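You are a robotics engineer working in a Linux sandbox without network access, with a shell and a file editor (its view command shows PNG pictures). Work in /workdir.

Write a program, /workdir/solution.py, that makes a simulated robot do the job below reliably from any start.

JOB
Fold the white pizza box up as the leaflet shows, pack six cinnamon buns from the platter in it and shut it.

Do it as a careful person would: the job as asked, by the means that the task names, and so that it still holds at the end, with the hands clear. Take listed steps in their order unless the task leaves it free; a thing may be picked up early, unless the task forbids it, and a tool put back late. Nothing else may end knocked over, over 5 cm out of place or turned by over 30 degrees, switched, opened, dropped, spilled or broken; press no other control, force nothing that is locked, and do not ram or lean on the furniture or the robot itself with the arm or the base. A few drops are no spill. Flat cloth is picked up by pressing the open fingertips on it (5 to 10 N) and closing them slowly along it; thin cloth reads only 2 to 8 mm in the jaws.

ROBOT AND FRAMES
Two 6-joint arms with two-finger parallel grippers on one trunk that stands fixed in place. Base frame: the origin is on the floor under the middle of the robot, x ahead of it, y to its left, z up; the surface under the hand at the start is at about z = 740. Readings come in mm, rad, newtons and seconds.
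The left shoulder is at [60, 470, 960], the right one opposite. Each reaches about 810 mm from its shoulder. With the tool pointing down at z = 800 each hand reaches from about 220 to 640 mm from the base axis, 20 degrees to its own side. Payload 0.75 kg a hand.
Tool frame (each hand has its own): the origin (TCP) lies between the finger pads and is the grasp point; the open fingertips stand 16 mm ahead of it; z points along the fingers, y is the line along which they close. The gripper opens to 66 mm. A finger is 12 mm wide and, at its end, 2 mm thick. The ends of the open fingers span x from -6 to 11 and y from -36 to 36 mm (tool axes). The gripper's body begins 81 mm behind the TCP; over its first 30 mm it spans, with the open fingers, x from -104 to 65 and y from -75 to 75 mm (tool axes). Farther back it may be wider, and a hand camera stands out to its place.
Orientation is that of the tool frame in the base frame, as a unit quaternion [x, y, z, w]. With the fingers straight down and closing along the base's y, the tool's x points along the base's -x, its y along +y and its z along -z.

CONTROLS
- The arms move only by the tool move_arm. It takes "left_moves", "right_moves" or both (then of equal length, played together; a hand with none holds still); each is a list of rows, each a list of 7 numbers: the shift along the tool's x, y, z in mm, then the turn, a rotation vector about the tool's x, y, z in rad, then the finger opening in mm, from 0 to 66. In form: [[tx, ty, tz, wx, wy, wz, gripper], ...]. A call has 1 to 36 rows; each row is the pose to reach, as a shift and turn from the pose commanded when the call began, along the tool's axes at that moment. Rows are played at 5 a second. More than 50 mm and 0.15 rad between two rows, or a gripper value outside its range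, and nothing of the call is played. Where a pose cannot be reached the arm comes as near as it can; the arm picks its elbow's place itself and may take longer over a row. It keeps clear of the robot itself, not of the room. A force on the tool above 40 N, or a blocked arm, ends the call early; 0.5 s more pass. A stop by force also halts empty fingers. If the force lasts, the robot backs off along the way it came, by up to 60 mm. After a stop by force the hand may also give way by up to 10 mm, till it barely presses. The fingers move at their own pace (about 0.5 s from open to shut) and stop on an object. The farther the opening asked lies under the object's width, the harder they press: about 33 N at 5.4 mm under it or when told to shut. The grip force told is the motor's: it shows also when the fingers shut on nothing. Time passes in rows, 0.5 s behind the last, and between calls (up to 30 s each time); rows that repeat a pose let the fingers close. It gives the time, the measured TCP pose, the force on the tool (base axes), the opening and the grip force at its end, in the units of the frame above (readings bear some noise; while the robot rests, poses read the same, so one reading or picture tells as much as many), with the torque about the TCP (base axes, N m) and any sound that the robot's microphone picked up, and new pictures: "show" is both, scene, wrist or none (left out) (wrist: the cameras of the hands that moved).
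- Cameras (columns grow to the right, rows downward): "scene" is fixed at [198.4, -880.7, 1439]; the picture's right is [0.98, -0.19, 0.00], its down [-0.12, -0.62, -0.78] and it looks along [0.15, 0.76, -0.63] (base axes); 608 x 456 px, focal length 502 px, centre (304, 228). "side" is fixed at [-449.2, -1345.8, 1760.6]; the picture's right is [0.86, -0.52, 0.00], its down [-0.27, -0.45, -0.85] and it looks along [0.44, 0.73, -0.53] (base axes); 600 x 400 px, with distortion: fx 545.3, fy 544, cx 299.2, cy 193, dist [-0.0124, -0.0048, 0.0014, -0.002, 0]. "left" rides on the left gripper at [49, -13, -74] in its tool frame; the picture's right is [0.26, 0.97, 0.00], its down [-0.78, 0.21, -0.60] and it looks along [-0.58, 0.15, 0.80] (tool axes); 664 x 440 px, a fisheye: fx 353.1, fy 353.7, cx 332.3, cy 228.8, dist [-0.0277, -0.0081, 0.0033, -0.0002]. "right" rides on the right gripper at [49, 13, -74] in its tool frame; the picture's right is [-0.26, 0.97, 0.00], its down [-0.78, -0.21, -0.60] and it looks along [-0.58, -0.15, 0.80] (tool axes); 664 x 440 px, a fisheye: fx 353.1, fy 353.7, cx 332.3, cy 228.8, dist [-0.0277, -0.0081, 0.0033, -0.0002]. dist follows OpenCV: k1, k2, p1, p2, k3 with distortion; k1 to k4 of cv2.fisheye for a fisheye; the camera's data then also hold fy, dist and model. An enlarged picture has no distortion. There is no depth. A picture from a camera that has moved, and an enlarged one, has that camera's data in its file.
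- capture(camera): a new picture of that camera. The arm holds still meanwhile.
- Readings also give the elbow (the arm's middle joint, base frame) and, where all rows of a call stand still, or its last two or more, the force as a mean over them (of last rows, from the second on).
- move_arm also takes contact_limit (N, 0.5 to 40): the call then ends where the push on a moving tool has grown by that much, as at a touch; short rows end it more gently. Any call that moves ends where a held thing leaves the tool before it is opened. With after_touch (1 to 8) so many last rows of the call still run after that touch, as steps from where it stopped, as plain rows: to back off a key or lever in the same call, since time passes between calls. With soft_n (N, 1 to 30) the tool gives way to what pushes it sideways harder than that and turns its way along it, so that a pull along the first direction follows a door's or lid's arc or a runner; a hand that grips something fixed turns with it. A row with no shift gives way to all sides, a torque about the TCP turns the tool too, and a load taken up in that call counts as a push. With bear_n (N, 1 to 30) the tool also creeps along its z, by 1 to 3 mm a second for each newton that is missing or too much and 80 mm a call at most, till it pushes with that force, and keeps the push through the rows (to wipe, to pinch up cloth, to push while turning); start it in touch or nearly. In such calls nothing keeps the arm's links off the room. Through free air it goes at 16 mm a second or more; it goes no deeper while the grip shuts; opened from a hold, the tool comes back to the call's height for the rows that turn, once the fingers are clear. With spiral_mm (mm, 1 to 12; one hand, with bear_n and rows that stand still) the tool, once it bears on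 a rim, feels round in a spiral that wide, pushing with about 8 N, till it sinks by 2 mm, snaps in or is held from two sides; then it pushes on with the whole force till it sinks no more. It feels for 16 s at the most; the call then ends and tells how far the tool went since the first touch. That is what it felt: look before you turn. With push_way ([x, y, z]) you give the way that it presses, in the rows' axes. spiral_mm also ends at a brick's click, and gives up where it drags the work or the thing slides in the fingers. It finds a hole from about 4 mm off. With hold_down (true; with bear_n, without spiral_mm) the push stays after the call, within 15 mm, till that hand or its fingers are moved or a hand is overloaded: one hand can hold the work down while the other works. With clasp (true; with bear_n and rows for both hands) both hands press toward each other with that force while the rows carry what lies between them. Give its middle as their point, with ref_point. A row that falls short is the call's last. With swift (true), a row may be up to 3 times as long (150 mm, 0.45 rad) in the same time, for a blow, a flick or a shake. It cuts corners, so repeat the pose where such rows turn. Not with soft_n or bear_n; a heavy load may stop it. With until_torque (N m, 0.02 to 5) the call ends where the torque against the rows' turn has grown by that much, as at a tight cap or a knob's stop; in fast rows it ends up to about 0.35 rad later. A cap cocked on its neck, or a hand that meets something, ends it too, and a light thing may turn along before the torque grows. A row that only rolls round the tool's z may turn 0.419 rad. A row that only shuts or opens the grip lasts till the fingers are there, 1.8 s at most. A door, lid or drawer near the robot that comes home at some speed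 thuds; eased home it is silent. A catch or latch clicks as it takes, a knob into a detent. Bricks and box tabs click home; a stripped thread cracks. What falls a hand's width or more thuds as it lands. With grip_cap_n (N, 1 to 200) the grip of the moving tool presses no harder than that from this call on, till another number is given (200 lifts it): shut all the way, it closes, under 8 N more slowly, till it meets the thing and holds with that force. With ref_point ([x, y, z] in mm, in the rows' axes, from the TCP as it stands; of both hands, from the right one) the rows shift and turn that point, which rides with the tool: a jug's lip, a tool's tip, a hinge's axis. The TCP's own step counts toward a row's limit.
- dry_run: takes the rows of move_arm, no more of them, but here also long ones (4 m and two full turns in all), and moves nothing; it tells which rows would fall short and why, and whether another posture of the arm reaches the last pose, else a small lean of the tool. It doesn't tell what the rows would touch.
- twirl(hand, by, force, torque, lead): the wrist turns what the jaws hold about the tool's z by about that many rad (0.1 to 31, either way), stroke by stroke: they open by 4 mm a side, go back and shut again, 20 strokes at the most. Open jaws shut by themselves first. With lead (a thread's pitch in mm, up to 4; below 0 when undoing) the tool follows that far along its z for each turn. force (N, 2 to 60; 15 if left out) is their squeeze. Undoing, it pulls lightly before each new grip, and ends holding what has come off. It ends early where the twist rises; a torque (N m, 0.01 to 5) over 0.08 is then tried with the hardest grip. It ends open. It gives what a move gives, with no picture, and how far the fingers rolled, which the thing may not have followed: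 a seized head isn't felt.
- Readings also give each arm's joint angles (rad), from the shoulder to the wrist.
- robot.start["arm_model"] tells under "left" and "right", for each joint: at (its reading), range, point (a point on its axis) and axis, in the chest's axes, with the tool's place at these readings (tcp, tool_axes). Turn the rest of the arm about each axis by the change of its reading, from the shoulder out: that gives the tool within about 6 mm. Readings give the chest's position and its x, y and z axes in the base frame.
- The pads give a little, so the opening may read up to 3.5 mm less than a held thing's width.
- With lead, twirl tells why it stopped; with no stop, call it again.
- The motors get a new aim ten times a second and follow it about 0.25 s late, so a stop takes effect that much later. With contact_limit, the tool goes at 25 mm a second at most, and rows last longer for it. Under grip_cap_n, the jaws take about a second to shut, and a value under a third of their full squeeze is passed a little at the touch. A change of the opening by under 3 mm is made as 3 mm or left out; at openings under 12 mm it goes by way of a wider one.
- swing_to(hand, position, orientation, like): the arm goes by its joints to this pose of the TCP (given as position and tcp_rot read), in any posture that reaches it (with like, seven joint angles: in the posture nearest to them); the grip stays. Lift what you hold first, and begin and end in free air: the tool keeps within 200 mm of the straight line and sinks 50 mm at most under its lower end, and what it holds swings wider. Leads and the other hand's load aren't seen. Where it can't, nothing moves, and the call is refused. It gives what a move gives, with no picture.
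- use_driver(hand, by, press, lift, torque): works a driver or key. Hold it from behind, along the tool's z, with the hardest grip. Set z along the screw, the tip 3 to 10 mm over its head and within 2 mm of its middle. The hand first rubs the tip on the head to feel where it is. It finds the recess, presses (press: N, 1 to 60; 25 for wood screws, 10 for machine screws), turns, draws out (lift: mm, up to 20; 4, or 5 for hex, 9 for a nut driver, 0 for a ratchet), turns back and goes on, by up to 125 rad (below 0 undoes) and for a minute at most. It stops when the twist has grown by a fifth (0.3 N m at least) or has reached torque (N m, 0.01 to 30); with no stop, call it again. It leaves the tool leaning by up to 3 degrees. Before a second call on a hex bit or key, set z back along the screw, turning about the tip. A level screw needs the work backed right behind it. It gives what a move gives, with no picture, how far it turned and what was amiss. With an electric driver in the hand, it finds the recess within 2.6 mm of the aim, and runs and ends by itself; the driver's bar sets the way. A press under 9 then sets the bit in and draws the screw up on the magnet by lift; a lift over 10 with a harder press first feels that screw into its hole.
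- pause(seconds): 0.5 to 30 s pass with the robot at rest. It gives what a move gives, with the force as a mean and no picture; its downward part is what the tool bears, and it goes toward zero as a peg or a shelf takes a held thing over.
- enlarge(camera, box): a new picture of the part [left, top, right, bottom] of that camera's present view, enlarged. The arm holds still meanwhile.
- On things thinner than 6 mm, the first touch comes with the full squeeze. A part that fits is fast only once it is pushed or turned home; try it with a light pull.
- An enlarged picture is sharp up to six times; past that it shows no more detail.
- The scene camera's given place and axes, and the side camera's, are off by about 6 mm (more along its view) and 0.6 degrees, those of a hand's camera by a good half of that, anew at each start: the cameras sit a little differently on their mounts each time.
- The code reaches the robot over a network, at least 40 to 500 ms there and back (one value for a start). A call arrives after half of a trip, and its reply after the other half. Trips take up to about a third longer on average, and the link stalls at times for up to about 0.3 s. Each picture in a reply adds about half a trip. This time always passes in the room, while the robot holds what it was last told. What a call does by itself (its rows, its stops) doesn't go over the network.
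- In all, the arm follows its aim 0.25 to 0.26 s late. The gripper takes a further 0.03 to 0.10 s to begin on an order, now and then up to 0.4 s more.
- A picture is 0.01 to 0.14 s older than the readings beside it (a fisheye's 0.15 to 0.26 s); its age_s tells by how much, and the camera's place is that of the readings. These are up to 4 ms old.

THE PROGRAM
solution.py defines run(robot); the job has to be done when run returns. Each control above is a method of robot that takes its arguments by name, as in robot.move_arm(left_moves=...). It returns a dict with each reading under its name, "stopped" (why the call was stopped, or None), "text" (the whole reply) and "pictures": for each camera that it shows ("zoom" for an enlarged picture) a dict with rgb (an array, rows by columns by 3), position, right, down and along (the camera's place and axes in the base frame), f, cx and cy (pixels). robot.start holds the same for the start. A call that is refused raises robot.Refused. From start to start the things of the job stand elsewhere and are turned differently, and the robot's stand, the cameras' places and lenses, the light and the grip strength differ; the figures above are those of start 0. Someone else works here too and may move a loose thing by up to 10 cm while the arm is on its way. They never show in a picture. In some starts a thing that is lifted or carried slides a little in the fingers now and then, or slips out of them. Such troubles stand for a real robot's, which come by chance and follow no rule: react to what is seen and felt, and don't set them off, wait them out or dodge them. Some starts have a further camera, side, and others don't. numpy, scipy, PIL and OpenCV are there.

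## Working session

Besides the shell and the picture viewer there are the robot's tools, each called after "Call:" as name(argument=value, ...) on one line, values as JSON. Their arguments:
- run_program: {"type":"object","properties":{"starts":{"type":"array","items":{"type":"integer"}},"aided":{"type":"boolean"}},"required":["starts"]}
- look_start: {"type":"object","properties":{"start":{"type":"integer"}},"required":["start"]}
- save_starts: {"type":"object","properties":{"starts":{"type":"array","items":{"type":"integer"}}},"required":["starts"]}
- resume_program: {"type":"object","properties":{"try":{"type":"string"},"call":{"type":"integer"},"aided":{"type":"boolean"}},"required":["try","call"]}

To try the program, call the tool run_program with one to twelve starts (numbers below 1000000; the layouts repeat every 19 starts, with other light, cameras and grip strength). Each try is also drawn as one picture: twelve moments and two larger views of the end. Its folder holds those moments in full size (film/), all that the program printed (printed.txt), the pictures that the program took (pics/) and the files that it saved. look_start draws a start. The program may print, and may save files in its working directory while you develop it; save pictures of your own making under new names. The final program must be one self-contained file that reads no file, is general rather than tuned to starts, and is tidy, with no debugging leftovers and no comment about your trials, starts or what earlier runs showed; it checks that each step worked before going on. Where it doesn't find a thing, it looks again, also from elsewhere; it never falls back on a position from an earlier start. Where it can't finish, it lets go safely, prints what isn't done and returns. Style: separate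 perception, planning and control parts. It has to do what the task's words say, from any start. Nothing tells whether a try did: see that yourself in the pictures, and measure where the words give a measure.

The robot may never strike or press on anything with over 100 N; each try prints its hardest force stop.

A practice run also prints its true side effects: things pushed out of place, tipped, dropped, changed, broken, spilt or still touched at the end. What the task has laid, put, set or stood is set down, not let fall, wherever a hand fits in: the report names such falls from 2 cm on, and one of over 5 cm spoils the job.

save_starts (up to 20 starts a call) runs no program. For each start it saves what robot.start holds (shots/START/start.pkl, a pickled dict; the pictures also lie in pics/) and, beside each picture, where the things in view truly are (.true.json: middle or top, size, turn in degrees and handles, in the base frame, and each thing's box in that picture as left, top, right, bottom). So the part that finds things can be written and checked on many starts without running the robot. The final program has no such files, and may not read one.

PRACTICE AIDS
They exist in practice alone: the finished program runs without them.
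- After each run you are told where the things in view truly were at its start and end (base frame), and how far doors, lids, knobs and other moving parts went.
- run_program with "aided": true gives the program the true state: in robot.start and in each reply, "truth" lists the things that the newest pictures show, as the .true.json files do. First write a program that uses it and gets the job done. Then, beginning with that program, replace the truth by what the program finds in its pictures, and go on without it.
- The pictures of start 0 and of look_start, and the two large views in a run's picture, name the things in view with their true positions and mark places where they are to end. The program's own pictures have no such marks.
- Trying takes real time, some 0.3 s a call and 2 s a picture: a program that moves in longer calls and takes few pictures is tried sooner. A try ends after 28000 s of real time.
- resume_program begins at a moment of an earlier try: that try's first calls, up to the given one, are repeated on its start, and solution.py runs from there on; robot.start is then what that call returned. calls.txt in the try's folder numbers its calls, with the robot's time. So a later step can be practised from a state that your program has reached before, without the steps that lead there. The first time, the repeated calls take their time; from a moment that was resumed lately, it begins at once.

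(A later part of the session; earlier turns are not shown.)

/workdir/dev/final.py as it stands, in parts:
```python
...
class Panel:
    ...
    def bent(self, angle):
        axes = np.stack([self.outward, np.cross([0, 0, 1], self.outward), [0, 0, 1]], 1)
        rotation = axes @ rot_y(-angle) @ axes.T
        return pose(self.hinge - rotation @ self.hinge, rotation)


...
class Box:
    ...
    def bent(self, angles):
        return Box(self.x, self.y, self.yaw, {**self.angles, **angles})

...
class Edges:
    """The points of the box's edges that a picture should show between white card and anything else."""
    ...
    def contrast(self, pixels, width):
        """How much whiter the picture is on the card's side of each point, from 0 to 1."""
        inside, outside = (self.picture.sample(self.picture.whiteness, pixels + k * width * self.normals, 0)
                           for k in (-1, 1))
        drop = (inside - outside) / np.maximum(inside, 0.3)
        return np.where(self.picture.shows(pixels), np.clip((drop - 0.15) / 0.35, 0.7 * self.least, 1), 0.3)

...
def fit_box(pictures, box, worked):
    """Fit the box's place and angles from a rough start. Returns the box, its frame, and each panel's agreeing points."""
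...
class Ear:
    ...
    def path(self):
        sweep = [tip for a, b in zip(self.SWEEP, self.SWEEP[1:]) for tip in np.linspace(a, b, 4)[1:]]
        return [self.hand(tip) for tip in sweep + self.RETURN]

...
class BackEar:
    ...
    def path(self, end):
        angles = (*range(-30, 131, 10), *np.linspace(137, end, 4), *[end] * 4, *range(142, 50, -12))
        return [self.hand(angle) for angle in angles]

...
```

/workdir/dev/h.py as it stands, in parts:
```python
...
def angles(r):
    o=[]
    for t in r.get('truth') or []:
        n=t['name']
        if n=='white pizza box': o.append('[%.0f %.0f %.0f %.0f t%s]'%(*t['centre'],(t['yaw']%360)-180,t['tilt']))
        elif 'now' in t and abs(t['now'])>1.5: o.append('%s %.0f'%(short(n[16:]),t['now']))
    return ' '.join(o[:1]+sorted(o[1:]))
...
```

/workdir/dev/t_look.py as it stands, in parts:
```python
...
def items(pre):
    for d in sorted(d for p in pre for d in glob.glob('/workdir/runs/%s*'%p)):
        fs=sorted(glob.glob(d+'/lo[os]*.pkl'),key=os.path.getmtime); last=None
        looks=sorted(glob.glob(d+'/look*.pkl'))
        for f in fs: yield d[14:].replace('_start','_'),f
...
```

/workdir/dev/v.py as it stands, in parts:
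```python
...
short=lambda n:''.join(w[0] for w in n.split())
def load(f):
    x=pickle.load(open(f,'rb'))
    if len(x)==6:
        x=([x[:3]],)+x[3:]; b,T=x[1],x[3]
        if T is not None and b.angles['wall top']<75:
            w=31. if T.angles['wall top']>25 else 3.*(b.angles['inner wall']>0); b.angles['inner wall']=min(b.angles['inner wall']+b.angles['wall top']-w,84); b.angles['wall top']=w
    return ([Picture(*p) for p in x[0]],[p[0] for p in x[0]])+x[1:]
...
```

```bash
cd /workdir; cat src/e_job.py
```

```text
# ======================================================================================
# The job
# ======================================================================================

BUN_VIEWS = ((-30, 300), (-75, 280), (-110, 330), (0, 420))     # yaws and heights; the fingers hide some of each view


class Job:
    def __init__(self, robot):
        self.robot, self.left, self.right = robot, Arm(robot, "left"), Arm(robot, "right")
        self.left.other, self.right.other = self.right, self.left
        self.box, self.frame, self.room = Box(0, 0, 0), None, None

    def steps(self):
        return [("find the blank", self.survey),
                ("clear the blank", self.clear_blank),
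                ("fold the sides up", lambda: self.each(self.fold, SIDES, self.poses_of(*FRONT_EARS))),
                ("turn the front ears in", lambda: self.each(self.fold_front_ear, FRONT_EARS)),
                ("crease the inner wall", lambda: self.fold(ROLL)),
                ("crease the front wall", lambda: self.fold(FRONT_WALL)),
                ("lock the front wall", self.lock_front_wall),
                ("turn the back ears in", lambda: self.each(self.fold_back_ear, BACK_EARS)),
                ("fold the lid's wings", lambda: self.each(self.fold, WINGS)),
                ("fold the lid's flap", lambda: self.fold(FLAP)),
                ("raise the back wall", self.raise_back_wall),
                ("pack the buns", self.pack),
                ("shut the lid", self.shut)]

    def persist(self, step):
        """Do a step, and begin it anew if a hand is stopped on the way."""
        for _ in range(3):
            try:
                return step()
            except Stopped as stop:
                why = stop
                self.retire()
        raise Failed(f"a hand was stopped again and again ({why})")

    def retire(self):
        """Let go, and take both hands away from the work, the higher one first."""
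        for arm in sorted((self.left, self.right), key=lambda arm: -arm.pose[2, 3]):
            with contextlib.suppress(Stopped):
                arm.grip(min(OPEN, arm.gap + 16))
                self.park(arm)

    # ---- Looking

    def park(self, arm):
        lift_clear(arm, 200)
        arm.travel(PARKED[arm.side], OPEN)

    def fixed_pictures(self):
        for camera in ("scene", "side"):
            if camera in self.robot.start["pictures"]:
                yield Picture(self.robot.capture(camera=camera)["pictures"][camera])

    def survey(self):
        """Find the blank, calibrate both arms on it, and map what else stands on the table."""
        self.park(self.left)
        for attempt in range(4):
            pictures = itertools.chain(self.fixed_pictures(), [self.right.picture()])
            self.box = max((find_blank(picture, self.box) for picture in pictures), key=lambda found: found[1])[0]
            shots = {arm: [] for arm in (self.left, self.right)}
            for arm, other in ((self.right, self.left), (self.left, self.right)):
                for view in calibration_views(arm, self.box):
                    arm.travel(view, OPEN)
                    shots[arm].append(arm.capture())
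                self.park(arm)
            shots[self.left].append(self.left.capture())
            if self.calibrate_on(shots):
                pictures = [arm.picture(*shot) for arm in shots for shot in shots[arm]]
                self.room = Room(standing_things(pictures, self.box), self.look_for_platter())
                return self.park(self.left)
        raise Failed("the flat blank was not found")

    def calibrate_on(self, shots):
        sightings = []
        for arm in shots:
            for data, joints in shots[arm]:
                picture = arm.picture(data, joints)
                covariance = sight_blank(picture, self.box)
                if covariance is not None:
                    sightings.append((arm, joints, np.linalg.inv(self.box.frame) @ picture.place, covariance))
        if any(sum(sighting[0] is arm for sighting in sightings) < 4 for arm in shots):
            return False
        fingers = {arm: sight_fingers([data for data, _ in shots[arm]], arm.given_mount, arm.gap) for arm in shots}
        self.box, misfits = calibrate(list(shots), sightings, fingers, self.box)
        self.frame = self.box.frame
        return misfits.max() < 4

    def look_for_platter(self):
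        lift_clear(self.left)
        for x, y in ((300, 130), (380, 130), (320, 240), (330, 30)):
            self.left.travel(pose([x, y, 1030], DOWN), OPEN)
            platter = find_platter(self.left.picture())
            if platter is not None:
                return platter
        raise Failed("the platter was not found")

    def hover(self, arm, spot=(0, -20, 0), yaw=None, height=290, ahead=14):
        """Bring a hand's camera over a spot of the box."""
        yaw = (90 if arm is self.right else -60) if yaw is None else yaw
        lift_clear(arm)
        arm.travel(view_pose(arm, carry(self.box.frame, spot), rot_z(yaw) @ DOWN, height, ahead), OPEN)

    def pictures(self, arm):
        """The hand's picture. The right one's comes with the left one's, if that hand is parked."""
        parked = np.linalg.norm(self.left.pose[:3, 3] - PARKED["left"][:3, 3]) < 20
        return [arm.picture()] + ([self.left.picture()] if arm is self.right and parked else [])

    def look(self, arm, worked=()):
        """Bring the box up to date from where the hand is, or else from farther off. Returns the hand's picture."""
        pictures = self.pictures(arm)
        found = track_box(pictures, self.box, worked)
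        spot = self.box.moved(0, 0, 0).corners(worked or ["base"]).mean(0) * [0.7, 0.7, 0]
        for share, yaw, height in ((1, None, 320), (0, None, 420), (1, 0, 380), (0, 40 if arm is self.right else -100, 380)):
            if found is None:
                self.hover(arm, share * spot, yaw, height, 20)
                pictures = self.pictures(arm)
                found = (track_box(pictures, self.box, worked, 40, 12)
                         or track_box(pictures, search_place(pictures, self.box, PANELS, 120, 24, 12), worked)
                         or track_box(pictures[:1], find_blank(pictures[0], self.box)[0], worked, 40, 12))
        if found is None:
            raise Failed("the box was lost from sight")
        self.box, self.frame = found
        return pictures[0]

    # ---- Placing the box

    @contextlib.contextmanager
    def working(self, arm):
        """However a move at the box ends, the hand comes clear of it."""
        with contextlib.suppress(Stopped):
            yield
        lift_clear(arm)

    def poses_of(self, *parts):
        return [(self.right, tool) for part in parts for tool in part.key_poses()]

    def make_room(self, hands, later=()):
        """Slide the box until the hands' poses are within reach and clear of everything. True if it was moved."""
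        for attempt in range(5):
            if self.room.margin(self.box, hands) > 5:
                break
            movers = [(None, DRAG)] + [(side, handle(side)) for side in ("left side", "right side")
                                       if self.box.angles[side] > 60
                                       and self.room.margin(self.box, [(self.right, handle(side))]) > -3]
            options = [(*self.room.best_place(self.box, hands, (self.right, tool), bool(side), later), side)
                       for side, tool in movers]
            goal, _, side = max(options, key=lambda option: option[1] + 3 * bool(option[2]))
            shift = np.array([goal.x - self.box.x, goal.y - self.box.y])
            if np.linalg.norm(shift) < 4 and abs(goal.yaw - self.box.yaw) < 2:
                break
            with self.working(self.right):
                if side:
                    slide_by_side(self.right, side, self.frame, goal.frame)
                else:
                    drag(self.right, self.frame, shift)
            self.box = goal
            self.hover(self.right)
            self.look(self.right)
        if self.room.margin(self.box, hands) < -12:
            raise Failed("there is no room to work on the box")
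        return attempt > 0

    # ---- Folding

    def look_at_crease(self, crease, worked=()):
        """The hand is turned as it will work, so that its own errors are the same in both."""
        arm, tool = self.right, self.frame @ crease.hand(0, 0, 0)
        lift_clear(arm)
        arm.travel(view_pose(arm, tool[:3, 3], tool[:3, :3], 280, 22), OPEN)
        self.look(arm, worked)

    def fold(self, crease, later=()):
        """Work a crease until its flap stays up."""
        arm, folded_over, hovering = self.right, 0, False
        for _ in range(10):
            if crease.angle(self.box) > crease.goal - 3 * max(0, folded_over - 1):
                return
            if self.make_room(self.poses_of(crease), later) or not hovering:
                self.look_at_crease(crease)
            pinch = Pinch(arm, self.frame, crease, self.box)
            with self.working(arm):
                arm.travel(raised(pinch.hand(pinch.tilt, pinch.gap), 75), pinch.gap)
                pinch.run()
            self.look_at_crease(crease, [crease.name])
            folded_over, hovering = folded_over + pinch.folds_over, True
        raise Failed(f"the {crease.name} would not stay up")

    def fold_front_ear(self, ear, later):
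        arm = self.right
        for attempt in range(6):
            if self.box.angles[ear.name] > 74 - 2 * attempt:
                return
            if self.box.angles[ear.name] < 30 and self.box.angles[ear.side.name] < 76:
                self.fold(ear.side)
            self.make_room(self.poses_of(ear), later)
            self.hover(arm, ear.middle, 0, 230)
            self.look(arm)
            with self.working(arm):
                sweep_ear(arm, self.frame, ear)
            self.hover(arm, ear.middle, 0, 230)
            self.look(arm, [ear.name])
        raise Failed(f"the {ear.name} would not stay in")

    def fold_back_ear(self, ear, later):
        """An ear that stays much short of square would jam the back wall."""
        for attempt in range(4):
            if self.box.angles[ear.name] > 87 - 2 * attempt:
                return
            self.make_room([(self.left, ear.HOLD)] + self.poses_of(ear), later)
            self.hover(self.right, (0, -60, 0), 0)
            self.look(self.right)
            with self.working(self.left), self.working(self.right):
                hold_down(self.left, self.frame @ ear.HOLD)
                sweep_back_ear(self.right, self.frame, ear, 162 if attempt else 157)
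            self.park(self.left)
            self.box = self.box.bent({ear.name: 92.0})
            self.hover(self.right, (0, -60, 0), 0)
            self.look(self.right, [ear.name])
        raise Failed(f"the {ear.name} would not stay in")

    def each(self, step, parts, later=()):
        """Do a step for a pair of parts, first for the one at which there is more room, here or else after a slide."""
        def room_at(part):
            hands = self.poses_of(part)
            elsewhere = self.room.best_place(self.box, hands, (self.right, DRAG), False)[0]
            return max(self.room.margin(self.box, hands), min(self.room.margin(elsewhere, hands), 15) / 3)

        first, second = sorted(parts, key=room_at, reverse=True)
        step(first, self.poses_of(second) + list(later))
        step(second, later)

    def square_sides(self):
        for side in SIDES:
            if self.box.angles[side.name] < 80:
                self.make_room([(self.right, handle(side.name))])
                self.hover(self.right)
                self.look(self.right)
                with self.working(self.right):
                    square_side(self.right, side.name, self.frame)
                self.box = self.box.bent({side.name: max(self.box.angles[side.name], 82)})

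    def roll_front_wall(self):
        """One go at the front wall, with both hands."""
        left, right = self.left, self.right
        hold_down(right, self.frame @ RollOver.HOLD, 10)
        left.travel(view_pose(left, carry(self.box.frame, [0, 110, 0]), rot_z(-70) @ DOWN, 240, 30), OPEN)
        self.look(left)
        lock, clicked = WallLock(left, right, self.frame), False
        try:
            lock.stand_up(self.box.angles["front wall"])
            lock.square_sides()
            if lock.roll():
                self.box = self.box.bent(RollOver.ROLLED)
                lock.steady()
                for shift in (0, 3, -3):
                    self.hover(right, (40, -20, 0))
                    self.look(right)
                    ridge = RollOver.on_ridge(RollOver.RIDGE + shift, left.tips_in(self.frame)[0])
                    clicked = lock.seat(self.frame @ ridge)
                    if clicked:
                        break
        finally:
            self.box = self.box.bent(LOCKED) if clicked else RollOver.sprung(self.box)
            lock.let_go()

    def is_locked(self):
        self.hover(self.right, (0, 20, 0), None, 320, 18)
        self.look(self.right, ["front wall"])
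        return abs(self.box.angles["front wall"] - 90) < 7

    def lock_front_wall(self):
        attempts = 0
        while not self.is_locked():
            attempts += 1
            if attempts > 6:
                raise Failed("the front wall would not lock")
            self.square_sides()
            self.make_room(RollOver.key_poses(self.left, self.right))
            self.hover(self.right)
            self.look(self.right)
            with self.working(self.left), self.working(self.right):
                self.roll_front_wall()
            self.park(self.left)
        self.box = self.box.bent(LOCKED)

    def look_at_lid(self):
        self.hover(self.right, (0, -150, 0), 0, 400)
        self.look(self.right, ["back wall"])

    def raise_back_wall(self):
        for _ in range(3):
            self.make_room(Lid.key_poses(self.left, self.right) + [(self.left, tool) for tool in Packing.key_poses()])
            self.hover(self.right, (0, -150, 0), 0)
            self.look(self.right)
            with self.working(self.left):
                hold_front_wall(self.left, self.frame)
                with contextlib.suppress(Stopped):
                    raise_lid(self.right, self.frame, self.box)
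                lift_clear(self.right, 260)
            self.park(self.left)
            self.box = self.box.bent({"back wall": 35.0, "lid": 3.0})
            self.look_at_lid()
            if self.box.angles["back wall"] > 14:
                return
            self.each(self.fold_back_ear, BACK_EARS)
        raise Failed("the back wall would not stay up")

    # ---- The buns

    def buns_in(self, picture):
        """The buns that a picture shows on the platter, on the card and on the table, as points under their middles."""
        found = []
        for floor in (PLATTER_TOP, TABLE + CARD / 2):
            buns = find_buns(picture, floor, picture.centre_on(floor), 280)
            on_platter = platter_holds(self.room.platter, buns)
            found += [[*bun, floor] for bun in buns[on_platter == (floor == PLATTER_TOP)]]
        return np.reshape(found, (-1, 3))

    def loose_buns(self, expected=1):
        """The buns on and about the platter, from as many views as it takes to see the expected number."""
        loose = np.empty((0, 3))
        for yaw, height in BUN_VIEWS:
            lift_clear(self.left)
            self.left.travel(view_pose(self.left, self.room.platter[:3, 3], rot_z(yaw) @ DOWN, height, 22), OPEN)
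            buns = self.buns_in(self.left.picture())
            loose = merge_buns(loose, buns[(buns[:, 2] == PLATTER_TOP) | ~self.box.is_near(buns, 0)])
            if len(loose) >= expected:
                break
        return loose

    def packed_buns(self, expected):
        """The (u, v) of the buns in the box, from as many views as it takes to see the expected number."""
        packed = np.empty((0, 2))
        for yaw, height in BUN_VIEWS:
            self.hover(self.left, (0, 0, 0), yaw, height, 24)
            buns = self.buns_in(self.look(self.left))
            buns = carry(np.linalg.inv(self.frame), buns)[:, :2]
            packed = merge_buns(packed, buns[np.all(abs(buns) < (HALF_WIDTH, HALF_DEPTH), 1)])
            if len(packed) >= expected:
                break
        return packed

    def close_in_on(self, bun, buns):
        """Bring the left hand's fingertips just over one of the buns, aiming anew on the way.

        Returns the grasp and its lean, or None if the bun is no longer there.
        """
        arm = self.left
        yaw, lean = Packing.grasp(arm, bun, buns[np.any(buns != bun, 1), :2])
        lift_clear(arm)
        for distance, tolerance in ((110, 22), (40, 12)):
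            arm.travel(Packing.hand(bun, yaw, lean) @ pose([0, 0, -distance]), OPEN)
            arm.settle(2, Arm.FREE_TRIM, 1)
            bun = next((seen for seen in self.buns_in(arm.picture()) if np.linalg.norm(seen - bun) < tolerance), None)
            if bun is None:
                return None
        return Packing.hand(bun, yaw, lean), lean

    def stray_buns(self):
        for yaw in (90, 20):
            self.hover(self.right, (0, 20, 0), yaw, 340)
            buns = self.buns_in(self.look(self.right))
            strays = buns[(buns[:, 2] < PLATTER_TOP) & self.box.is_near(buns, 60)]
            if len(strays):
                break
        return strays

    def clear_blank(self):
        """Put any bun that lies on the blank, or close to it, back on the platter."""
        arm = self.left
        for _ in range(6):
            strays = self.stray_buns()
            if not len(strays):
                return
            self.park(self.right)
            others = self.loose_buns(BUNS - len(strays))[:, :2]
            spot = Packing.free_spot(self.room.platter, others)
            aimed = self.close_in_on(strays[0], strays)
            if aimed:
                with self.working(arm):
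                    move_bun(arm, aimed[0], Packing.hand(spot, *Packing.grasp(arm, spot, others, [aimed[1]])))
            self.park(arm)
        raise Failed("the blank could not be cleared")

    def pack(self):
        arm, expected, smooth = self.left, 0, False
        self.park(self.right)
        for _ in range(3 * BUNS):
            packed = self.packed_buns(expected)
            if len(packed) >= BUNS:
                return
            if not smooth or len(packed) < expected:
                with contextlib.suppress(Failed):
                    self.room.set_platter(self.look_for_platter())
            loose = self.loose_buns()
            if not len(loose):
                raise Failed(f"only {len(packed)} buns were found")
            aimed = self.close_in_on(Packing.first_bun(arm, loose), loose)
            expected, smooth = len(packed) + bool(aimed), bool(aimed)
            if aimed:
                with self.working(arm):
                    move_bun(arm, aimed[0], Packing.next_place(arm, self.frame, packed, aimed[1]))
        raise Failed("the buns would not go into the box")

    # ---- Shutting

    def face_front_wall(self, yaw=-95, lean=12):
        """Bring the left hand's camera before the box, where the lid is never in its way."""
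        lift_clear(self.left)
        self.left.travel(view_pose(self.left, self.box.frame[:3, 3], rot_x(-lean) @ rot_z(yaw) @ DOWN, 300, 22), OPEN)

    def is_shut(self):
        for view in ((-100, 20), (-80, 5)):
            self.face_front_wall(*view)
            self.left.wait(3)
            picture = self.left.picture()
            found = track_box([picture], self.box.bent(Lid.SHUT), ["lid"])
            if found and not self.box.is_near(self.buns_in(picture), 0).any():
                self.box = found[0]
                return lid_is_down(picture, *found)
        self.box = self.box.bent(Lid.SPRUNG)
        return False

    def shut(self):
        for _ in range(4):
            self.face_front_wall()
            self.look(self.left, ["back wall"])
            left_frame = self.frame
            self.look_at_lid()
            shutting, slope = Shutting(self.left, self.right, left_frame, self.frame), Lid.slope(self.box)
            with self.working(self.left):
                with contextlib.suppress(Stopped):
                    if slope > 140 or shutting.tuck(slope):
                        shutting.press_home()
                lift_clear(self.right, 260)
            if self.is_shut():
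                return
        raise Failed("the lid would not stay shut")


def run(robot):
    job = Job(robot)
    steps = job.steps()
    try:
        while steps:
            job.persist(steps[0][1])
            print("Done:", steps.pop(0)[0])
    except (Failed, robot.Refused) as why:
        print(f"Not done: {', '.join(name for name, _ in steps)}; {why}")
    job.retire()
```

```bash
cd /workdir; cat dev/v.py; cat dev/t_look.py; sed -n 1,140p dev/h.py
```

```text
"""replay saved looks: python3 dev/v.py RUN n n n  -> /tmp/m.png"""
import sys,pickle,glob,time; sys.path.insert(0,'/workdir/dev')
from final import *
from PIL import Image
short=lambda n:''.join(w[0] for w in n.split())
def load(f):
    x=pickle.load(open(f,'rb'))
    if len(x)==6:
        x=([x[:3]],)+x[3:]; b,T=x[1],x[3]
        if T is not None and b.angles['wall top']<75:
            w=31. if T.angles['wall top']>25 else 3.*(b.angles['inner wall']>0); b.angles['inner wall']=min(b.angles['inner wall']+b.angles['wall top']-w,84); b.angles['wall top']=w
    return ([Picture(*p) for p in x[0]],[p[0] for p in x[0]])+x[1:]
def replay(f,draw=True):
    ps,datas,box,a,T=load(f); t=time.time(); r=track_box(ps,box,*a); t=time.time()-t
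    b=r[0] if r else (T or box); T=T or box
    txt='%s %.1fs %s d%.0f,%.0f,%.0f z%.1f '%(f[-8:-4],t,'' if r else 'LOST',b.x-T.x,b.y-T.y,b.yaw-T.yaw,r[1][2,3]-740 if r else 0)+' '.join('%s %.0f/%.0f'%(short(n),b.angles[n],T.angles[n]) for n in HINGES if abs(b.angles[n]-T.angles[n])>3.5)
    if not draw: return txt,None
    b=fit_edges(ps,b,[],([1.]*3+[.002]*3)*len(ps)+([1e-3]*3 if r else [8,8,2]),(6,5,4,3,2))[0]; ims=[]
    for p,data in zip(ps,datas):
        E=Edges(p,b); ag=E.agreement; im=np.ascontiguousarray(data['rgb']).copy(); ims.append(im); txt+=' n%d %.2f'%(len(ag),ag.mean())
        for q,g in zip(E.pixels,ag): cv2.circle(im,(int(q[0]*16),int(q[1]*16)),16,(0,200,0) if g==1 else (0,0,255) if g else (255,0,0),-1,cv2.LINE_AA,4)
    return txt,ims
"""regression on saved looks: python3 dev/t_look.py [run prefixes]"""
import os; os.environ['OMP_NUM_THREADS']=os.environ['OPENBLAS_NUM_THREADS']='1'
import sys,pickle,glob,time; sys.path.insert(0,'/workdir/dev')
from final import *
from multiprocessing import Pool
cv2.setNumThreads(1)
short=lambda n:''.join(w[0] for w in n.split())
def items(pre):
    for d in sorted(d for p in pre for d in glob.glob('/workdir/runs/%s*'%p)):
        fs=sorted(glob.glob(d+'/lo[os]*.pkl'),key=os.path.getmtime); last=None
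        looks=sorted(glob.glob(d+'/look*.pkl'))
        for f in fs: yield d[14:].replace('_start','_'),f
from v import load
def one(it):
    tag,f=it; ps,_,box,a,T=load(f)
    if len(a)>1 or T is None: return None
    if os.environ.get('ONE'): ps=ps[:1]
    t=time.time(); r=track_box(ps,box,*a); t=time.time()-t
    return tag,os.path.basename(f)[2:-4].replace('ok',''),r and r[0],T,a[0] if a else (),t,'',r and r[1]
if __name__=='__main__':
    with Pool(2) as P: R=[r for r in P.map(one,list(items(sys.argv[1:] or ['078']))) if r]
    bad=0; errs=[]
    for tag in sorted({r[0] for r in R}):
        rs=[r for r in R if r[0]==tag]; D=np.array([[r[2].x-r[3].x,r[2].y-r[3].y] for r in rs if r[2] and r[3]]); med=np.median(D,0) if len(D) else 0; o=[]
        for _,n,b,T,w,t,_,F in rs:
            if b is None: o.append(n+':LOST'); continue
            if T is None: o.append(n+':ok?[%.0f %.0f]'%(b.x,b.y)); continue
            d=np.array([b.x-T.x,b.y-T.y])-med; e=['d%.0f,%.0f'%tuple(d)] if np.linalg.norm(d)>4.5 else []
            ang=lambda B,k:B.angles[k]+(B.angles['wall top'] if k=='inner wall' else 0)
            e+=['%s %.0f/%.0f'%(short(k),ang(b,k),ang(T,k)) for k in w if abs(ang(b,k)-ang(T,k))>5]; errs+=[ang(b,k)-ang(T,k) for k in w]
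            if e: o.append(n+':'+' '.join(e))
        bad+=len(o)
        if o: print(tag,len(rs),' | '.join(o))
    print('bad',bad,'of',len(R),'median angle err %.1f'%np.median(np.abs(errs)),'time %.1f'%np.mean([r[5] for r in R]))
"""dev harness: logging proxy + checkpoints around final.py"""
import sys,pickle,time,traceback,os
sys.path.insert(0,'/workdir/dev')
import final
from final import *
np.set_printoptions(suppress=True,precision=1,linewidth=170)
LOG=open('log.txt','w')
def log(*a): print(*a,file=LOG,flush=True)
def short(n): return ''.join(w[0] for w in n.split())
def angles(r):
    o=[]
    for t in r.get('truth') or []:
        n=t['name']
        if n=='white pizza box': o.append('[%.0f %.0f %.0f %.0f t%s]'%(*t['centre'],(t['yaw']%360)-180,t['tilt']))
        elif 'now' in t and abs(t['now'])>1.5: o.append('%s %.0f'%(short(n[16:]),t['now']))
    return ' '.join(o[:1]+sorted(o[1:]))
def show(b): return None if b is None else '[%.1f %.1f %.1f] '%(b.x,b.y,b.yaw)+' '.join(sorted('%s %.0f'%(short(n),a) for n,a in b.angles.items() if abs(a)>1.5))
class Proxy:
    verbose=False
    def __init__(s,robot,n=0):
        Proxy.me=s;s._r=robot;s.n=n;s.start=robot.start;s.Refused=robot.Refused;s.last=robot.start;s.known={};s.note(robot.start)
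    def note(s,r):
        s.last=r; s.t=r.get('t',getattr(s,'t',0))
        for t in r.get('truth') or []:
            if t['name']=='white pizza box': s.known['box']=t
            elif 'now' in t: s.known[t['name'][16:]]=t['now']
    def truth(s):
        t=s.known['box']; return Box(t['centre'][0],t['centre'][1],t['yaw']%360-180,{h:s.known.get(h,0.) for h in HINGES})
    def __getattr__(s,k):
        f=getattr(s._r,k)
        def g(**kw):
            s.n+=1; r=f(**kw); s.note(r)
            snd=[l for l in r['text'].split('\n') if 'ound' in l or 'heard' in l]
            oor=[str(x)+':'+str(r[x])[:160] for x in r if 'reach' in x]
            if oor: log('  OOR',s.n,*oor)
            if k=='move_arm' and (s.verbose or r['stopped'] or snd):
                h='left' if 'left_moves' in kw else 'right'
                log('  .',s.n,h[0],'t%.0f'%r['t'],'F%.0f,%.0f,%.0f'%tuple(r[h+'_force']),'g',r[h+'_finger_gap'],r[h+'_grasp_force'],(r['stopped'] or '')[:100],snd or '',angles(r))
            return r
        return g
def tips(A):
    T=A.pose;g=A.gap/2
    return 'h%.1f,%.1f'%tuple((T@[TIP_X,y,16,1])[2]-740 for y in (-g,g))
def st(A,tag=''):
    r=A.reading; log(tag,A.side[0],'t%.0f'%r['t'],'e%.0f,%.0f,%.0f'%tuple(A.pose[:3,3]-A.goal[:3,3]),'F%.0f,%.0f,%.0f'%tuple(r[A.side+'_force']),'g',A.gap,r[A.side+'_grasp_force'],angles(r))
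SC={}
def zoom(robot,X,half=110,cam='scene'):
    if cam not in SC: SC[cam]=robot.capture(camera=cam)['pictures'][cam]
    p=SC[cam]
    d=np.array(X)-p['position']; z=d@p['along']; q=np.array([p['f']*(d@p['right'])/z+p['cx'],p['f']*(d@p['down'])/z+p['cy']]); w=half*p['f']/z
    H,W=p['rgb'].shape[:2]; q=np.clip(q,[w,w*.75],[W-w,H-w*.75])
    r=robot.enlarge(camera=cam,box=[int(q[0]-w),int(q[1]-w*.75),int(q[0]+w),int(q[1]+w*.75)]); log('   zoom',angles(r)); return r
class P(pickle.Pickler):
    def persistent_id(s,o): return 'robot' if isinstance(o,Proxy) else None
def stages(robot,init,L,stop=None):
    t=robot.start.get('t',0); robot=Proxy(robot)
    key=lambda r:'/workdir/dev/ck/%.1f_%.1f_%.1f.pkl'%(r['t'],r['right_position'][0],r['left_position'][0])
    if t>0.5:
        import glob; num=lambda f:np.array(f.split('/')[-1][:-4].split('_'),float); f=min(glob.glob('/workdir/dev/ck/*_*.pkl'),key=lambda f:abs(num(f)-num(key(robot.start)))@[3,1,1])
        u=pickle.Unpickler(open(f,'rb')); u.persistent_load=lambda _:robot
        J,robot.n,robot.known,last=u.load(); [setattr(A,'unsure',getattr(A,'unsure',False)) for A in (J.left,J.right)]; i=[n for n,_ in L].index({'square':'fw'}.get(last,last))+1
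    else: J=init(robot); i=0
    for name,f in L[i:]:
        log('==',name); t0=time.time()
        try: f(J)
        except Exception:
            log(''.join(traceback.format_exc().splitlines(True)[-7:])); zoom(robot,robot.truth().frame[:3,3],220); return
        r=robot.pause(seconds=0.5)
        P(open(key(r),'wb')).dump((J,robot.n,robot.known,name)); log('CKPT',name,'call',robot.n,'t%.0f'%r['t'],'real %.0f'%(time.time()-t0),angles(r))
        if name==stop: break
def spy():
    """log what the job sees beside the truth"""
    def wrap(cls,name,after=None,before=None):
        f=getattr(cls,name)
        def g(*a,**k):
            if before: before(*a,**k)
            r=f(*a,**k)
            if after: after(r,*a,**k)
            return r
        setattr(cls,name,g)
    def looked(r,J,arm,*a,**k):
        T=J.robot.truth(); b=J.box; seen={t['name'][16:] for t in J.robot.last.get('truth') or []}
        d=' '.join('%s %.0f/%.0f'%(short(n),b.angles[n],T.angles[n]) for n in HINGES if n in seen and (abs(b.angles[n]-T.angles[n])>3.5 or (a and n in a[0])))
        if not a and max(abs(b.x-T.x),abs(b.y-T.y))<6 and all(abs(b.angles[n]-T.angles[n])<7 for n in HINGES if n in seen): return
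        log('look',J.robot.n,arm.side[0],'t%.0f'%J.robot.t,'[%.0f %.0f %.0f] d%.0f,%.0f,%.0f'%(T.x,T.y,T.yaw,b.x-T.x,b.y-T.y,b.yaw-T.yaw),'z%.1f a%.1f,%.1f'%(J.frame[2,3]-740,*np.degrees(J.frame[2,:2])),d)
    wrap(Job,'look',looked)
    def tb(r,pictures,box,*a):
        R=Proxy.me; f='look%04d.pkl'%R.n
        if r is None: log('   LOST',R.n)
        if not os.path.exists(f): pickle.dump(([(p.data,p.place,p.fingers) for p in pictures],box,a,R.truth()),open(f,'wb'))
    wrap(final,'track_box',tb)
    def pic(r,s,data,place=None,fingers=()): s.data=data; s.fingers=fingers
    wrap(Picture,'__init__',pic)
    wrap(final,'drag',before=lambda arm,f,sh:log('drag',sh))
    wrap(final,'slide_by_side',before=lambda arm,side,f,g:log('slide',side,g[:2,3],'%.0f'%np.degrees(np.arctan2(g[1,0],g[0,0]))))
    wrap(final,'touch_down',lambda r,arm,*a,**k:log('   down','e%.1f,%.1f,%.1f'%tuple(arm.pose[:3,3]-arm.goal[:3,3]),'F%.0f'%arm.reading[arm.side+'_force'][2],tips(arm)))
    wrap(Pinch,'let_go',before=lambda s:log('   top tilt %.0f g %.0f'%(s.tilt,s.arm.gap),' '.join('%s %.0f'%(short(n),s.arm.robot.known.get(n,-99)) for n in [s.crease.name])))
    rh=Arm.rest_here
    def rest(s):
        if hasattr(s,'aim') and s.error()>8: log('   rezero',s.side[0],'%.0f,%.0f,%.0f'%tuple(s.pose[:3,3]-s.goal[:3,3]))
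        rh(s)
    Arm.rest_here=rest
    pl=Arm.play
    def play(s,poses,grips=None,push=(0,0,0),**k):
        pl(s,poses,grips,push,**k)
        if np.shape(push)==(7,3): st(s,'   pressed')
    Arm.play=play
    def tbuns(J): return np.reshape([t['centre']+[t['tilt']] for t in J.robot.last.get('truth') or [] if t['name']=='cinnamon bun'],(-1,4))
    def buns(r,J,picture):
        T=tbuns(J); o=[]
        for b in r:
            d=T[:,:2]-b[:2]; k=np.linalg.norm(d,axis=1).argmin() if len(T) else None
            o.append('?%.0f,%.0f'%tuple(b[:2]) if k is None or np.linalg.norm(d[k])>20 else '%.0f,%.0f'%tuple(-d[k]))
        o=['%d/%d'%(len(r),len(T))]+[x for x in o if x[0]=='?' or np.hypot(*map(float,x.split(',')))>8]+['TILT%.0f,%.0f,%.0f,t%.0f'%tuple(t) for t in T if t[3]>5]
        if len(o)>1: log('  buns',J.robot.n,'t%.0f'%J.robot.t,*o)
        pickle.dump((picture.data,picture.place,picture.fingers,T),open('buns%03d.pkl'%J.robot.n,'wb'))
    wrap(Job,'buns_in',buns)
    wrap(final,'move_bun',lambda r,arm,*a:st(arm,'  moved %s'%r))
    wrap(final,'holds_bun',lambda r,arm:st(arm,'  grip'))
    wrap(Job,'packed_buns',lambda r,*a:log('packed',*['%.0f,%.0f'%tuple(b) for b in r]))
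    def gripping(s,o,**k):
        if k.get('grip_cap_n')==BUN_GRIP:
            T=np.reshape([t['centre'] for t in s.robot.last.get('truth') or [] if t['name']=='cinnamon bun'],(-1,3)); c=carry(s.pose,Packing.HELD)
            st(s,'  at bun '+('d%.0f,%.0f,%.0f'%tuple(c-T[np.linalg.norm(T-c,axis=1).argmin()]) if len(T) else ''))
    wrap(Arm,'grip',before=gripping)
    wrap(Shutting,'bend_flap',before=lambda s:st(s.right,'  backstop uvh %.0f,%.0f,%.0f'%tuple(s.right.tips_in(s.right_frame,-1))))
    wrap(Job,'retire',before=lambda J:log('RETIRE'))
    for cls,names in ((WallLock,('stand_up','roll','steady','seat')),(Shutting,('swing_over','bend_flap','tuck','press_home'))):
        for n in names: wrap(cls,n,lambda r,s,*a,n=n:st(s.left,'  %s %s'%(n,r)))
    def pressed(r,s,tool,forces=0):
        T=s.right.robot.truth(); log('    press',forces,'e%.0f,%.0f,%.0f'%tuple(s.right.pose[:3,3]-tool[:3,3]),'uvh %.0f,%.0f,%.1f'%tuple(s.right.tips_in(T.frame)),'F%.0f'%s.right.reading['right_force'][2],'L%.0f,%.0f'%tuple(s.left.tips_in(T.frame)[1:]),'g',s.left.gap,'wt %.0f iw %.0f'%(T.angles['wall top'],T.angles['inner wall']))
    wrap(WallLock,'press',lambda r,s,tool,f:f<=16 and pressed(r,s,tool,f)); wrap(WallLock,'press_hard',pressed)
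    wrap(Job,'close_in_on',lambda r,J,b,*a:r is None and log('  bun gone',b))
    tr=Arm.travel
    def travel(s,*a,**k):
        tr(s,*a,**k)
        if np.linalg.norm(s.pose[:3,3]-s.goal[:3,3])>8: log('   miss',s.side[0],'%.0f,%.0f,%.0f'%tuple(s.pose[:3,3]-s.goal[:3,3]))
    Arm.travel=travel
    wrap(Job,'is_shut',lambda r,J:log('is_shut',r,'%.0f+%.0f'%(J.box.angles['back wall'],J.box.angles['lid']),angles(J.robot.last)))
    wrap(final,'raise_lid',lambda r,arm,*a:st(arm,'  raised'))
```

```bash
cd /workdir; cat > /tmp/d1.py <<'E'
import sys; sys.path.insert(0,'/workdir/dev')
from v import *
import final
for n in ('0246','0250','0254','0258','0262'):
    ps,datas,box,a,T=load('/workdir/runs/092_start59/look%s.pkl'%n)
    print(n,a,{short(k):round(v) for k,v in box.angles.items() if v})
    b,f,votes=fit_box(ps,box,a[0])
    print('  fit',round(b.x),round(b.y),round(b.yaw),{short(k):round(v) for k,v in b.angles.items() if v},{short(k):(len(v),round(v.mean(),2)) for k,v in votes.items() if len(v)}, np.concatenate(list(votes.values())).mean())
    for ang in range(0,113,8):
        out=[]
        for bb in (box,box.bent({'left side':67})):
            views=[Edges(p,bb.bent({'left front ear':ang}),['left front ear']) for p in ps]
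            m=[np.maximum(e.contrast(e.pixels,5),e.contrast(e.pixels,2)) for e in views]
            out.append('%5.1f'%np.sum(np.concatenate(m)-.4))
        print(ang,*out,end=' |')
    print()
    print('  side', [ (ang, round(float(sum(np.sum(np.maximum(e.contrast(e.pixels,5),e.contrast(e.pixels,2))-.4) for e in [Edges(p,box.bent({'left side':ang}),['left side','left back ear']) for p in ps])))) for ang in range(50,100,4)])
E
python3 /tmp/d1.py
```

```text
0246 (['left front ear'],) {'rs': 80, 'rfe': -7, 'rbe': -6, 'ls': 81, 'lfe': -5, 'lbe': -7}
  fit 338 -210 0 {'rs': 80, 'rfe': -7, 'rbe': -6, 'ls': 80, 'lfe': 94, 'lbe': -7} {'b': (34, np.float64(1.0)), 'fw': (23, np.float64(0.78)), 'wt': (3, np.float64(1.0)), 'iw': (50, np.float64(1.0)), 'bw': (25, np.float64(1.0)), 'l': (3, np.float64(1.0)), 'lf': (51, np.float64(0.96)), 'rs': (12, np.float64(1.0)), 'rlw': (8, np.float64(1.0)), 'rt': (5, np.float64(1.0)), 'rfe': (22, np.float64(1.0)), 'rbe': (4, np.float64(0.0)), 'ls': (50, np.float64(0.06)), 'llw': (37, np.float64(0.95)), 'lt': (10, np.float64(1.0)), 'lfe': (64, np.float64(0.45)), 'lbe': (29, np.float64(0.28))} 0.7290697674418605
0  -1.8  -7.4 |8  -0.4  -3.7 |16  -1.3  -0.9 |24  -5.3   0.6 |32  -2.4  -1.6 |40 -10.7  -5.1 |48  -8.5  -8.6 |56  -4.8  -6.0 |64  -0.8  -4.6 |72   4.7  17.4 |80  -5.8   3.1 |88 -11.6  -4.9 |96   4.9  -0.1 |104  -7.0  -6.5 |112  -7.0  -6.8 |
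  side [(50, -21), (54, -21), (58, -21), (62, -19), (66, -9), (70, 2), (74, -4), (78, -12), (82, -14), (86, -15), (90, -17), (94, -18), (98, -19)]
0250 (['left front ear'], 40, 12) {'rs': 80, 'rfe': -7, 'rbe': -6, 'ls': 81, 'lfe': -5, 'lbe': -7}
  fit 339 -210 0 {'rs': 80, 'rfe': -7, 'rbe': -6, 'ls': 80, 'lfe': -5, 'lbe': -11} {'b': (48, np.float64(1.0)), 'fw': (24, np.float64(0.79)), 'wt': (4, np.float64(1.0)), 'iw': (53, np.float64(1.0)), 'bw': (17, np.float64(1.0)), 'l': (2, np.float64(1.0)), 'lf': (41, np.float64(0.98)), 'rs': (27, np.float64(1.0)), 'rlw': (8, np.float64(1.0)), 'rt': (5, np.float64(1.0)), 'rfe': (36, np.float64(1.0)), 'rbe': (3, np.float64(0.0)), 'ls': (48, np.float64(0.0)), 'llw': (25, np.float64(0.88)), 'lt': (10, np.float64(1.0)), 'lfe': (41, np.float64(0.05)), 'lbe': (12, np.float64(0.33))} 0.7351485148514851
0  -3.8 -11.0 |8  -0.9  -6.8 |16   4.1  -3.2 |24  -3.7   1.7 |32  -3.4   2.4 |40  -6.8  -0.9 |48  -3.9  -5.2 |56   1.8  -1.5 |64   5.9   1.3 |72   2.9  10.3 |80  -3.1   5.6 |88  -9.5  -7.1 |96 -13.1 -13.6 |104  -9.6  -8.7 |112  -8.9  -6.7 |
  side [(50, -23), (54, -24), (58, -24), (62, -22), (66, -8), (70, 4), (74, -9), (78, -13), (82, -14), (86, -14), (90, -17), (94, -17), (98, -11)]
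0254 (['left front ear'], 40, 12) {'rs': 80, 'rfe': -7, 'rbe': -6, 'ls': 81, 'lfe': -5, 'lbe': -7}
  fit 338 -211 0 {'rs': 80, 'rfe': -7, 'rbe': -7, 'ls': 80, 'lfe': -4, 'lbe': -7} {'b': (48, np.float64(1.0)), 'fw': (16, np.float64(0.62)), 'wt': (3, np.float64(1.0)), 'iw': (70, np.float64(1.0)), 'bw': (34, np.float64(0.94)), 'l': (2, np.float64(1.0)), 'lf': (41, np.float64(0.98)), 'rs': (26, np.float64(0.96)), 'rlw': (8, np.float64(1.0)), 'rt': (10, np.float64(1.0)), 'rfe': (22, np.float64(1.0)), 'rbe': (18, np.float64(0.89)), 'ls': (56, np.float64(0.0)), 'llw': (35, np.float64(0.86)), 'lt': (10, np.float64(1.0)), 'lfe': (40, np.float64(0.05)), 'lbe': (42, np.float64(0.14))} 0.6943866943866944
0  -4.0 -11.1 |8  -1.5  -6.9 |16  -0.8  -3.9 |24  -3.2  -0.1 |32  -2.8   0.6 |40  -4.8   0.0 |48  -2.8  -3.9 |56   0.2  -0.9 |64   5.0   3.7 |72   4.7   8.3 |80  -4.5   7.2 |88 -13.6  -6.4 |96 -11.2 -13.6 |104  -8.6 -11.4 |112  -8.3  -7.3 |
  side [(50, -31), (54, -33), (58, -33), (62, -29), (66, -17), (70, -3), (74, 1), (78, -21), (82, -23), (86, -24), (90, -26), (94, -29), (98, -27)]
0258 (['left front ear'], 40, 12) {'rs': 80, 'rfe': -7, 'rbe': -6, 'ls': 81, 'lfe': -5, 'lbe': -7}
  fit 338 -210 0 {'rs': 80, 'rfe': -7, 'rbe': -6, 'ls': 80, 'lfe': -4, 'lbe': -11} {'b': (46, np.float64(1.0)), 'fw': (18, np.float64(0.83)), 'wt': (3, np.float64(1.0)), 'iw': (61, np.float64(1.0)), 'bw': (30, np.float64(0.97)), 'l': (4, np.float64(1.0)), 'lf': (82, np.float64(0.99)), 'rs': (20, np.float64(0.95)), 'rlw': (38, np.float64(1.0)), 'rt': (5, np.float64(1.0)), 'rfe': (22, np.float64(1.0)), 'rbe': (22, np.float64(0.86)), 'ls': (53, np.float64(0.0)), 'llw': (38, np.float64(0.92)), 'lt': (10, np.float64(1.0)), 'lfe': (41, np.float64(0.05)), 'lbe': (13, np.float64(0.38))} 0.7786561264822134
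0  -2.7  -9.6 |8  -1.1  -5.5 |16  -2.4  -4.4 |24  -6.2  -0.7 |32  -8.2  -2.3 |40  -9.7  -6.2 |48 -10.3  -9.6 |56  -6.5  -5.7 |64   1.1  -2.9 |72   4.8  13.9 |80  -4.9   1.9 |88 -11.9  -6.3 |96   4.3  -3.6 |104  -8.2  -9.2 |112  -8.4 -10.1 |
  side [(50, -26), (54, -27), (58, -27), (62, -25), (66, -17), (70, -6), (74, -2), (78, -14), (82, -16), (86, -18), (90, -20), (94, -24), (98, -24)]
0262 (['left front ear'], 40, 12) {'rs': 80, 'rfe': -7, 'rbe': -6, 'ls': 81, 'lfe': -5, 'lbe': -7}
  fit 338 -211 0 {'rs': 80, 'rfe': -7, 'rbe': -6, 'ls': 80, 'lfe': -4, 'lbe': -11} {'b': (48, np.float64(1.0)), 'fw': (23, np.float64(0.61)), 'wt': (5, np.float64(1.0)), 'iw': (57, np.float64(1.0)), 'bw': (26, np.float64(0.96)), 'l': (3, np.float64(1.0)), 'lf': (67, np.float64(0.99)), 'rs': (36, np.float64(0.97)), 'rlw': (8, np.float64(1.0)), 'rt': (6, np.float64(1.0)), 'rfe': (43, np.float64(1.0)), 'rbe': (4, np.float64(0.0)), 'ls': (56, np.float64(0.0)), 'llw': (55, np.float64(0.91)), 'lt': (5, np.float64(1.0)), 'lfe': (42, np.float64(0.05)), 'lbe': (33, np.float64(0.18))} 0.7214700193423598
0  -3.6 -11.2 |8  -1.4  -7.1 |16  -2.7  -4.2 |24  -7.0  -0.9 |32  -4.8  -1.5 |40  -3.3  -3.8 |48  -2.7  -9.2 |56  -7.1  -4.6 |64   1.6   2.1 |72   4.9   6.5 |80  -3.0   3.9 |88 -13.7  -7.2 |96 -10.4 -12.5 |104  -6.8  -8.4 |112  -7.4  -8.9 |
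  side [(50, -33), (54, -33), (58, -33), (62, -32), (66, -27), (70, -20), (74, -16), (78, -19), (82, -26), (86, -27), (90, -31), (94, -34), (98, -34)]
```

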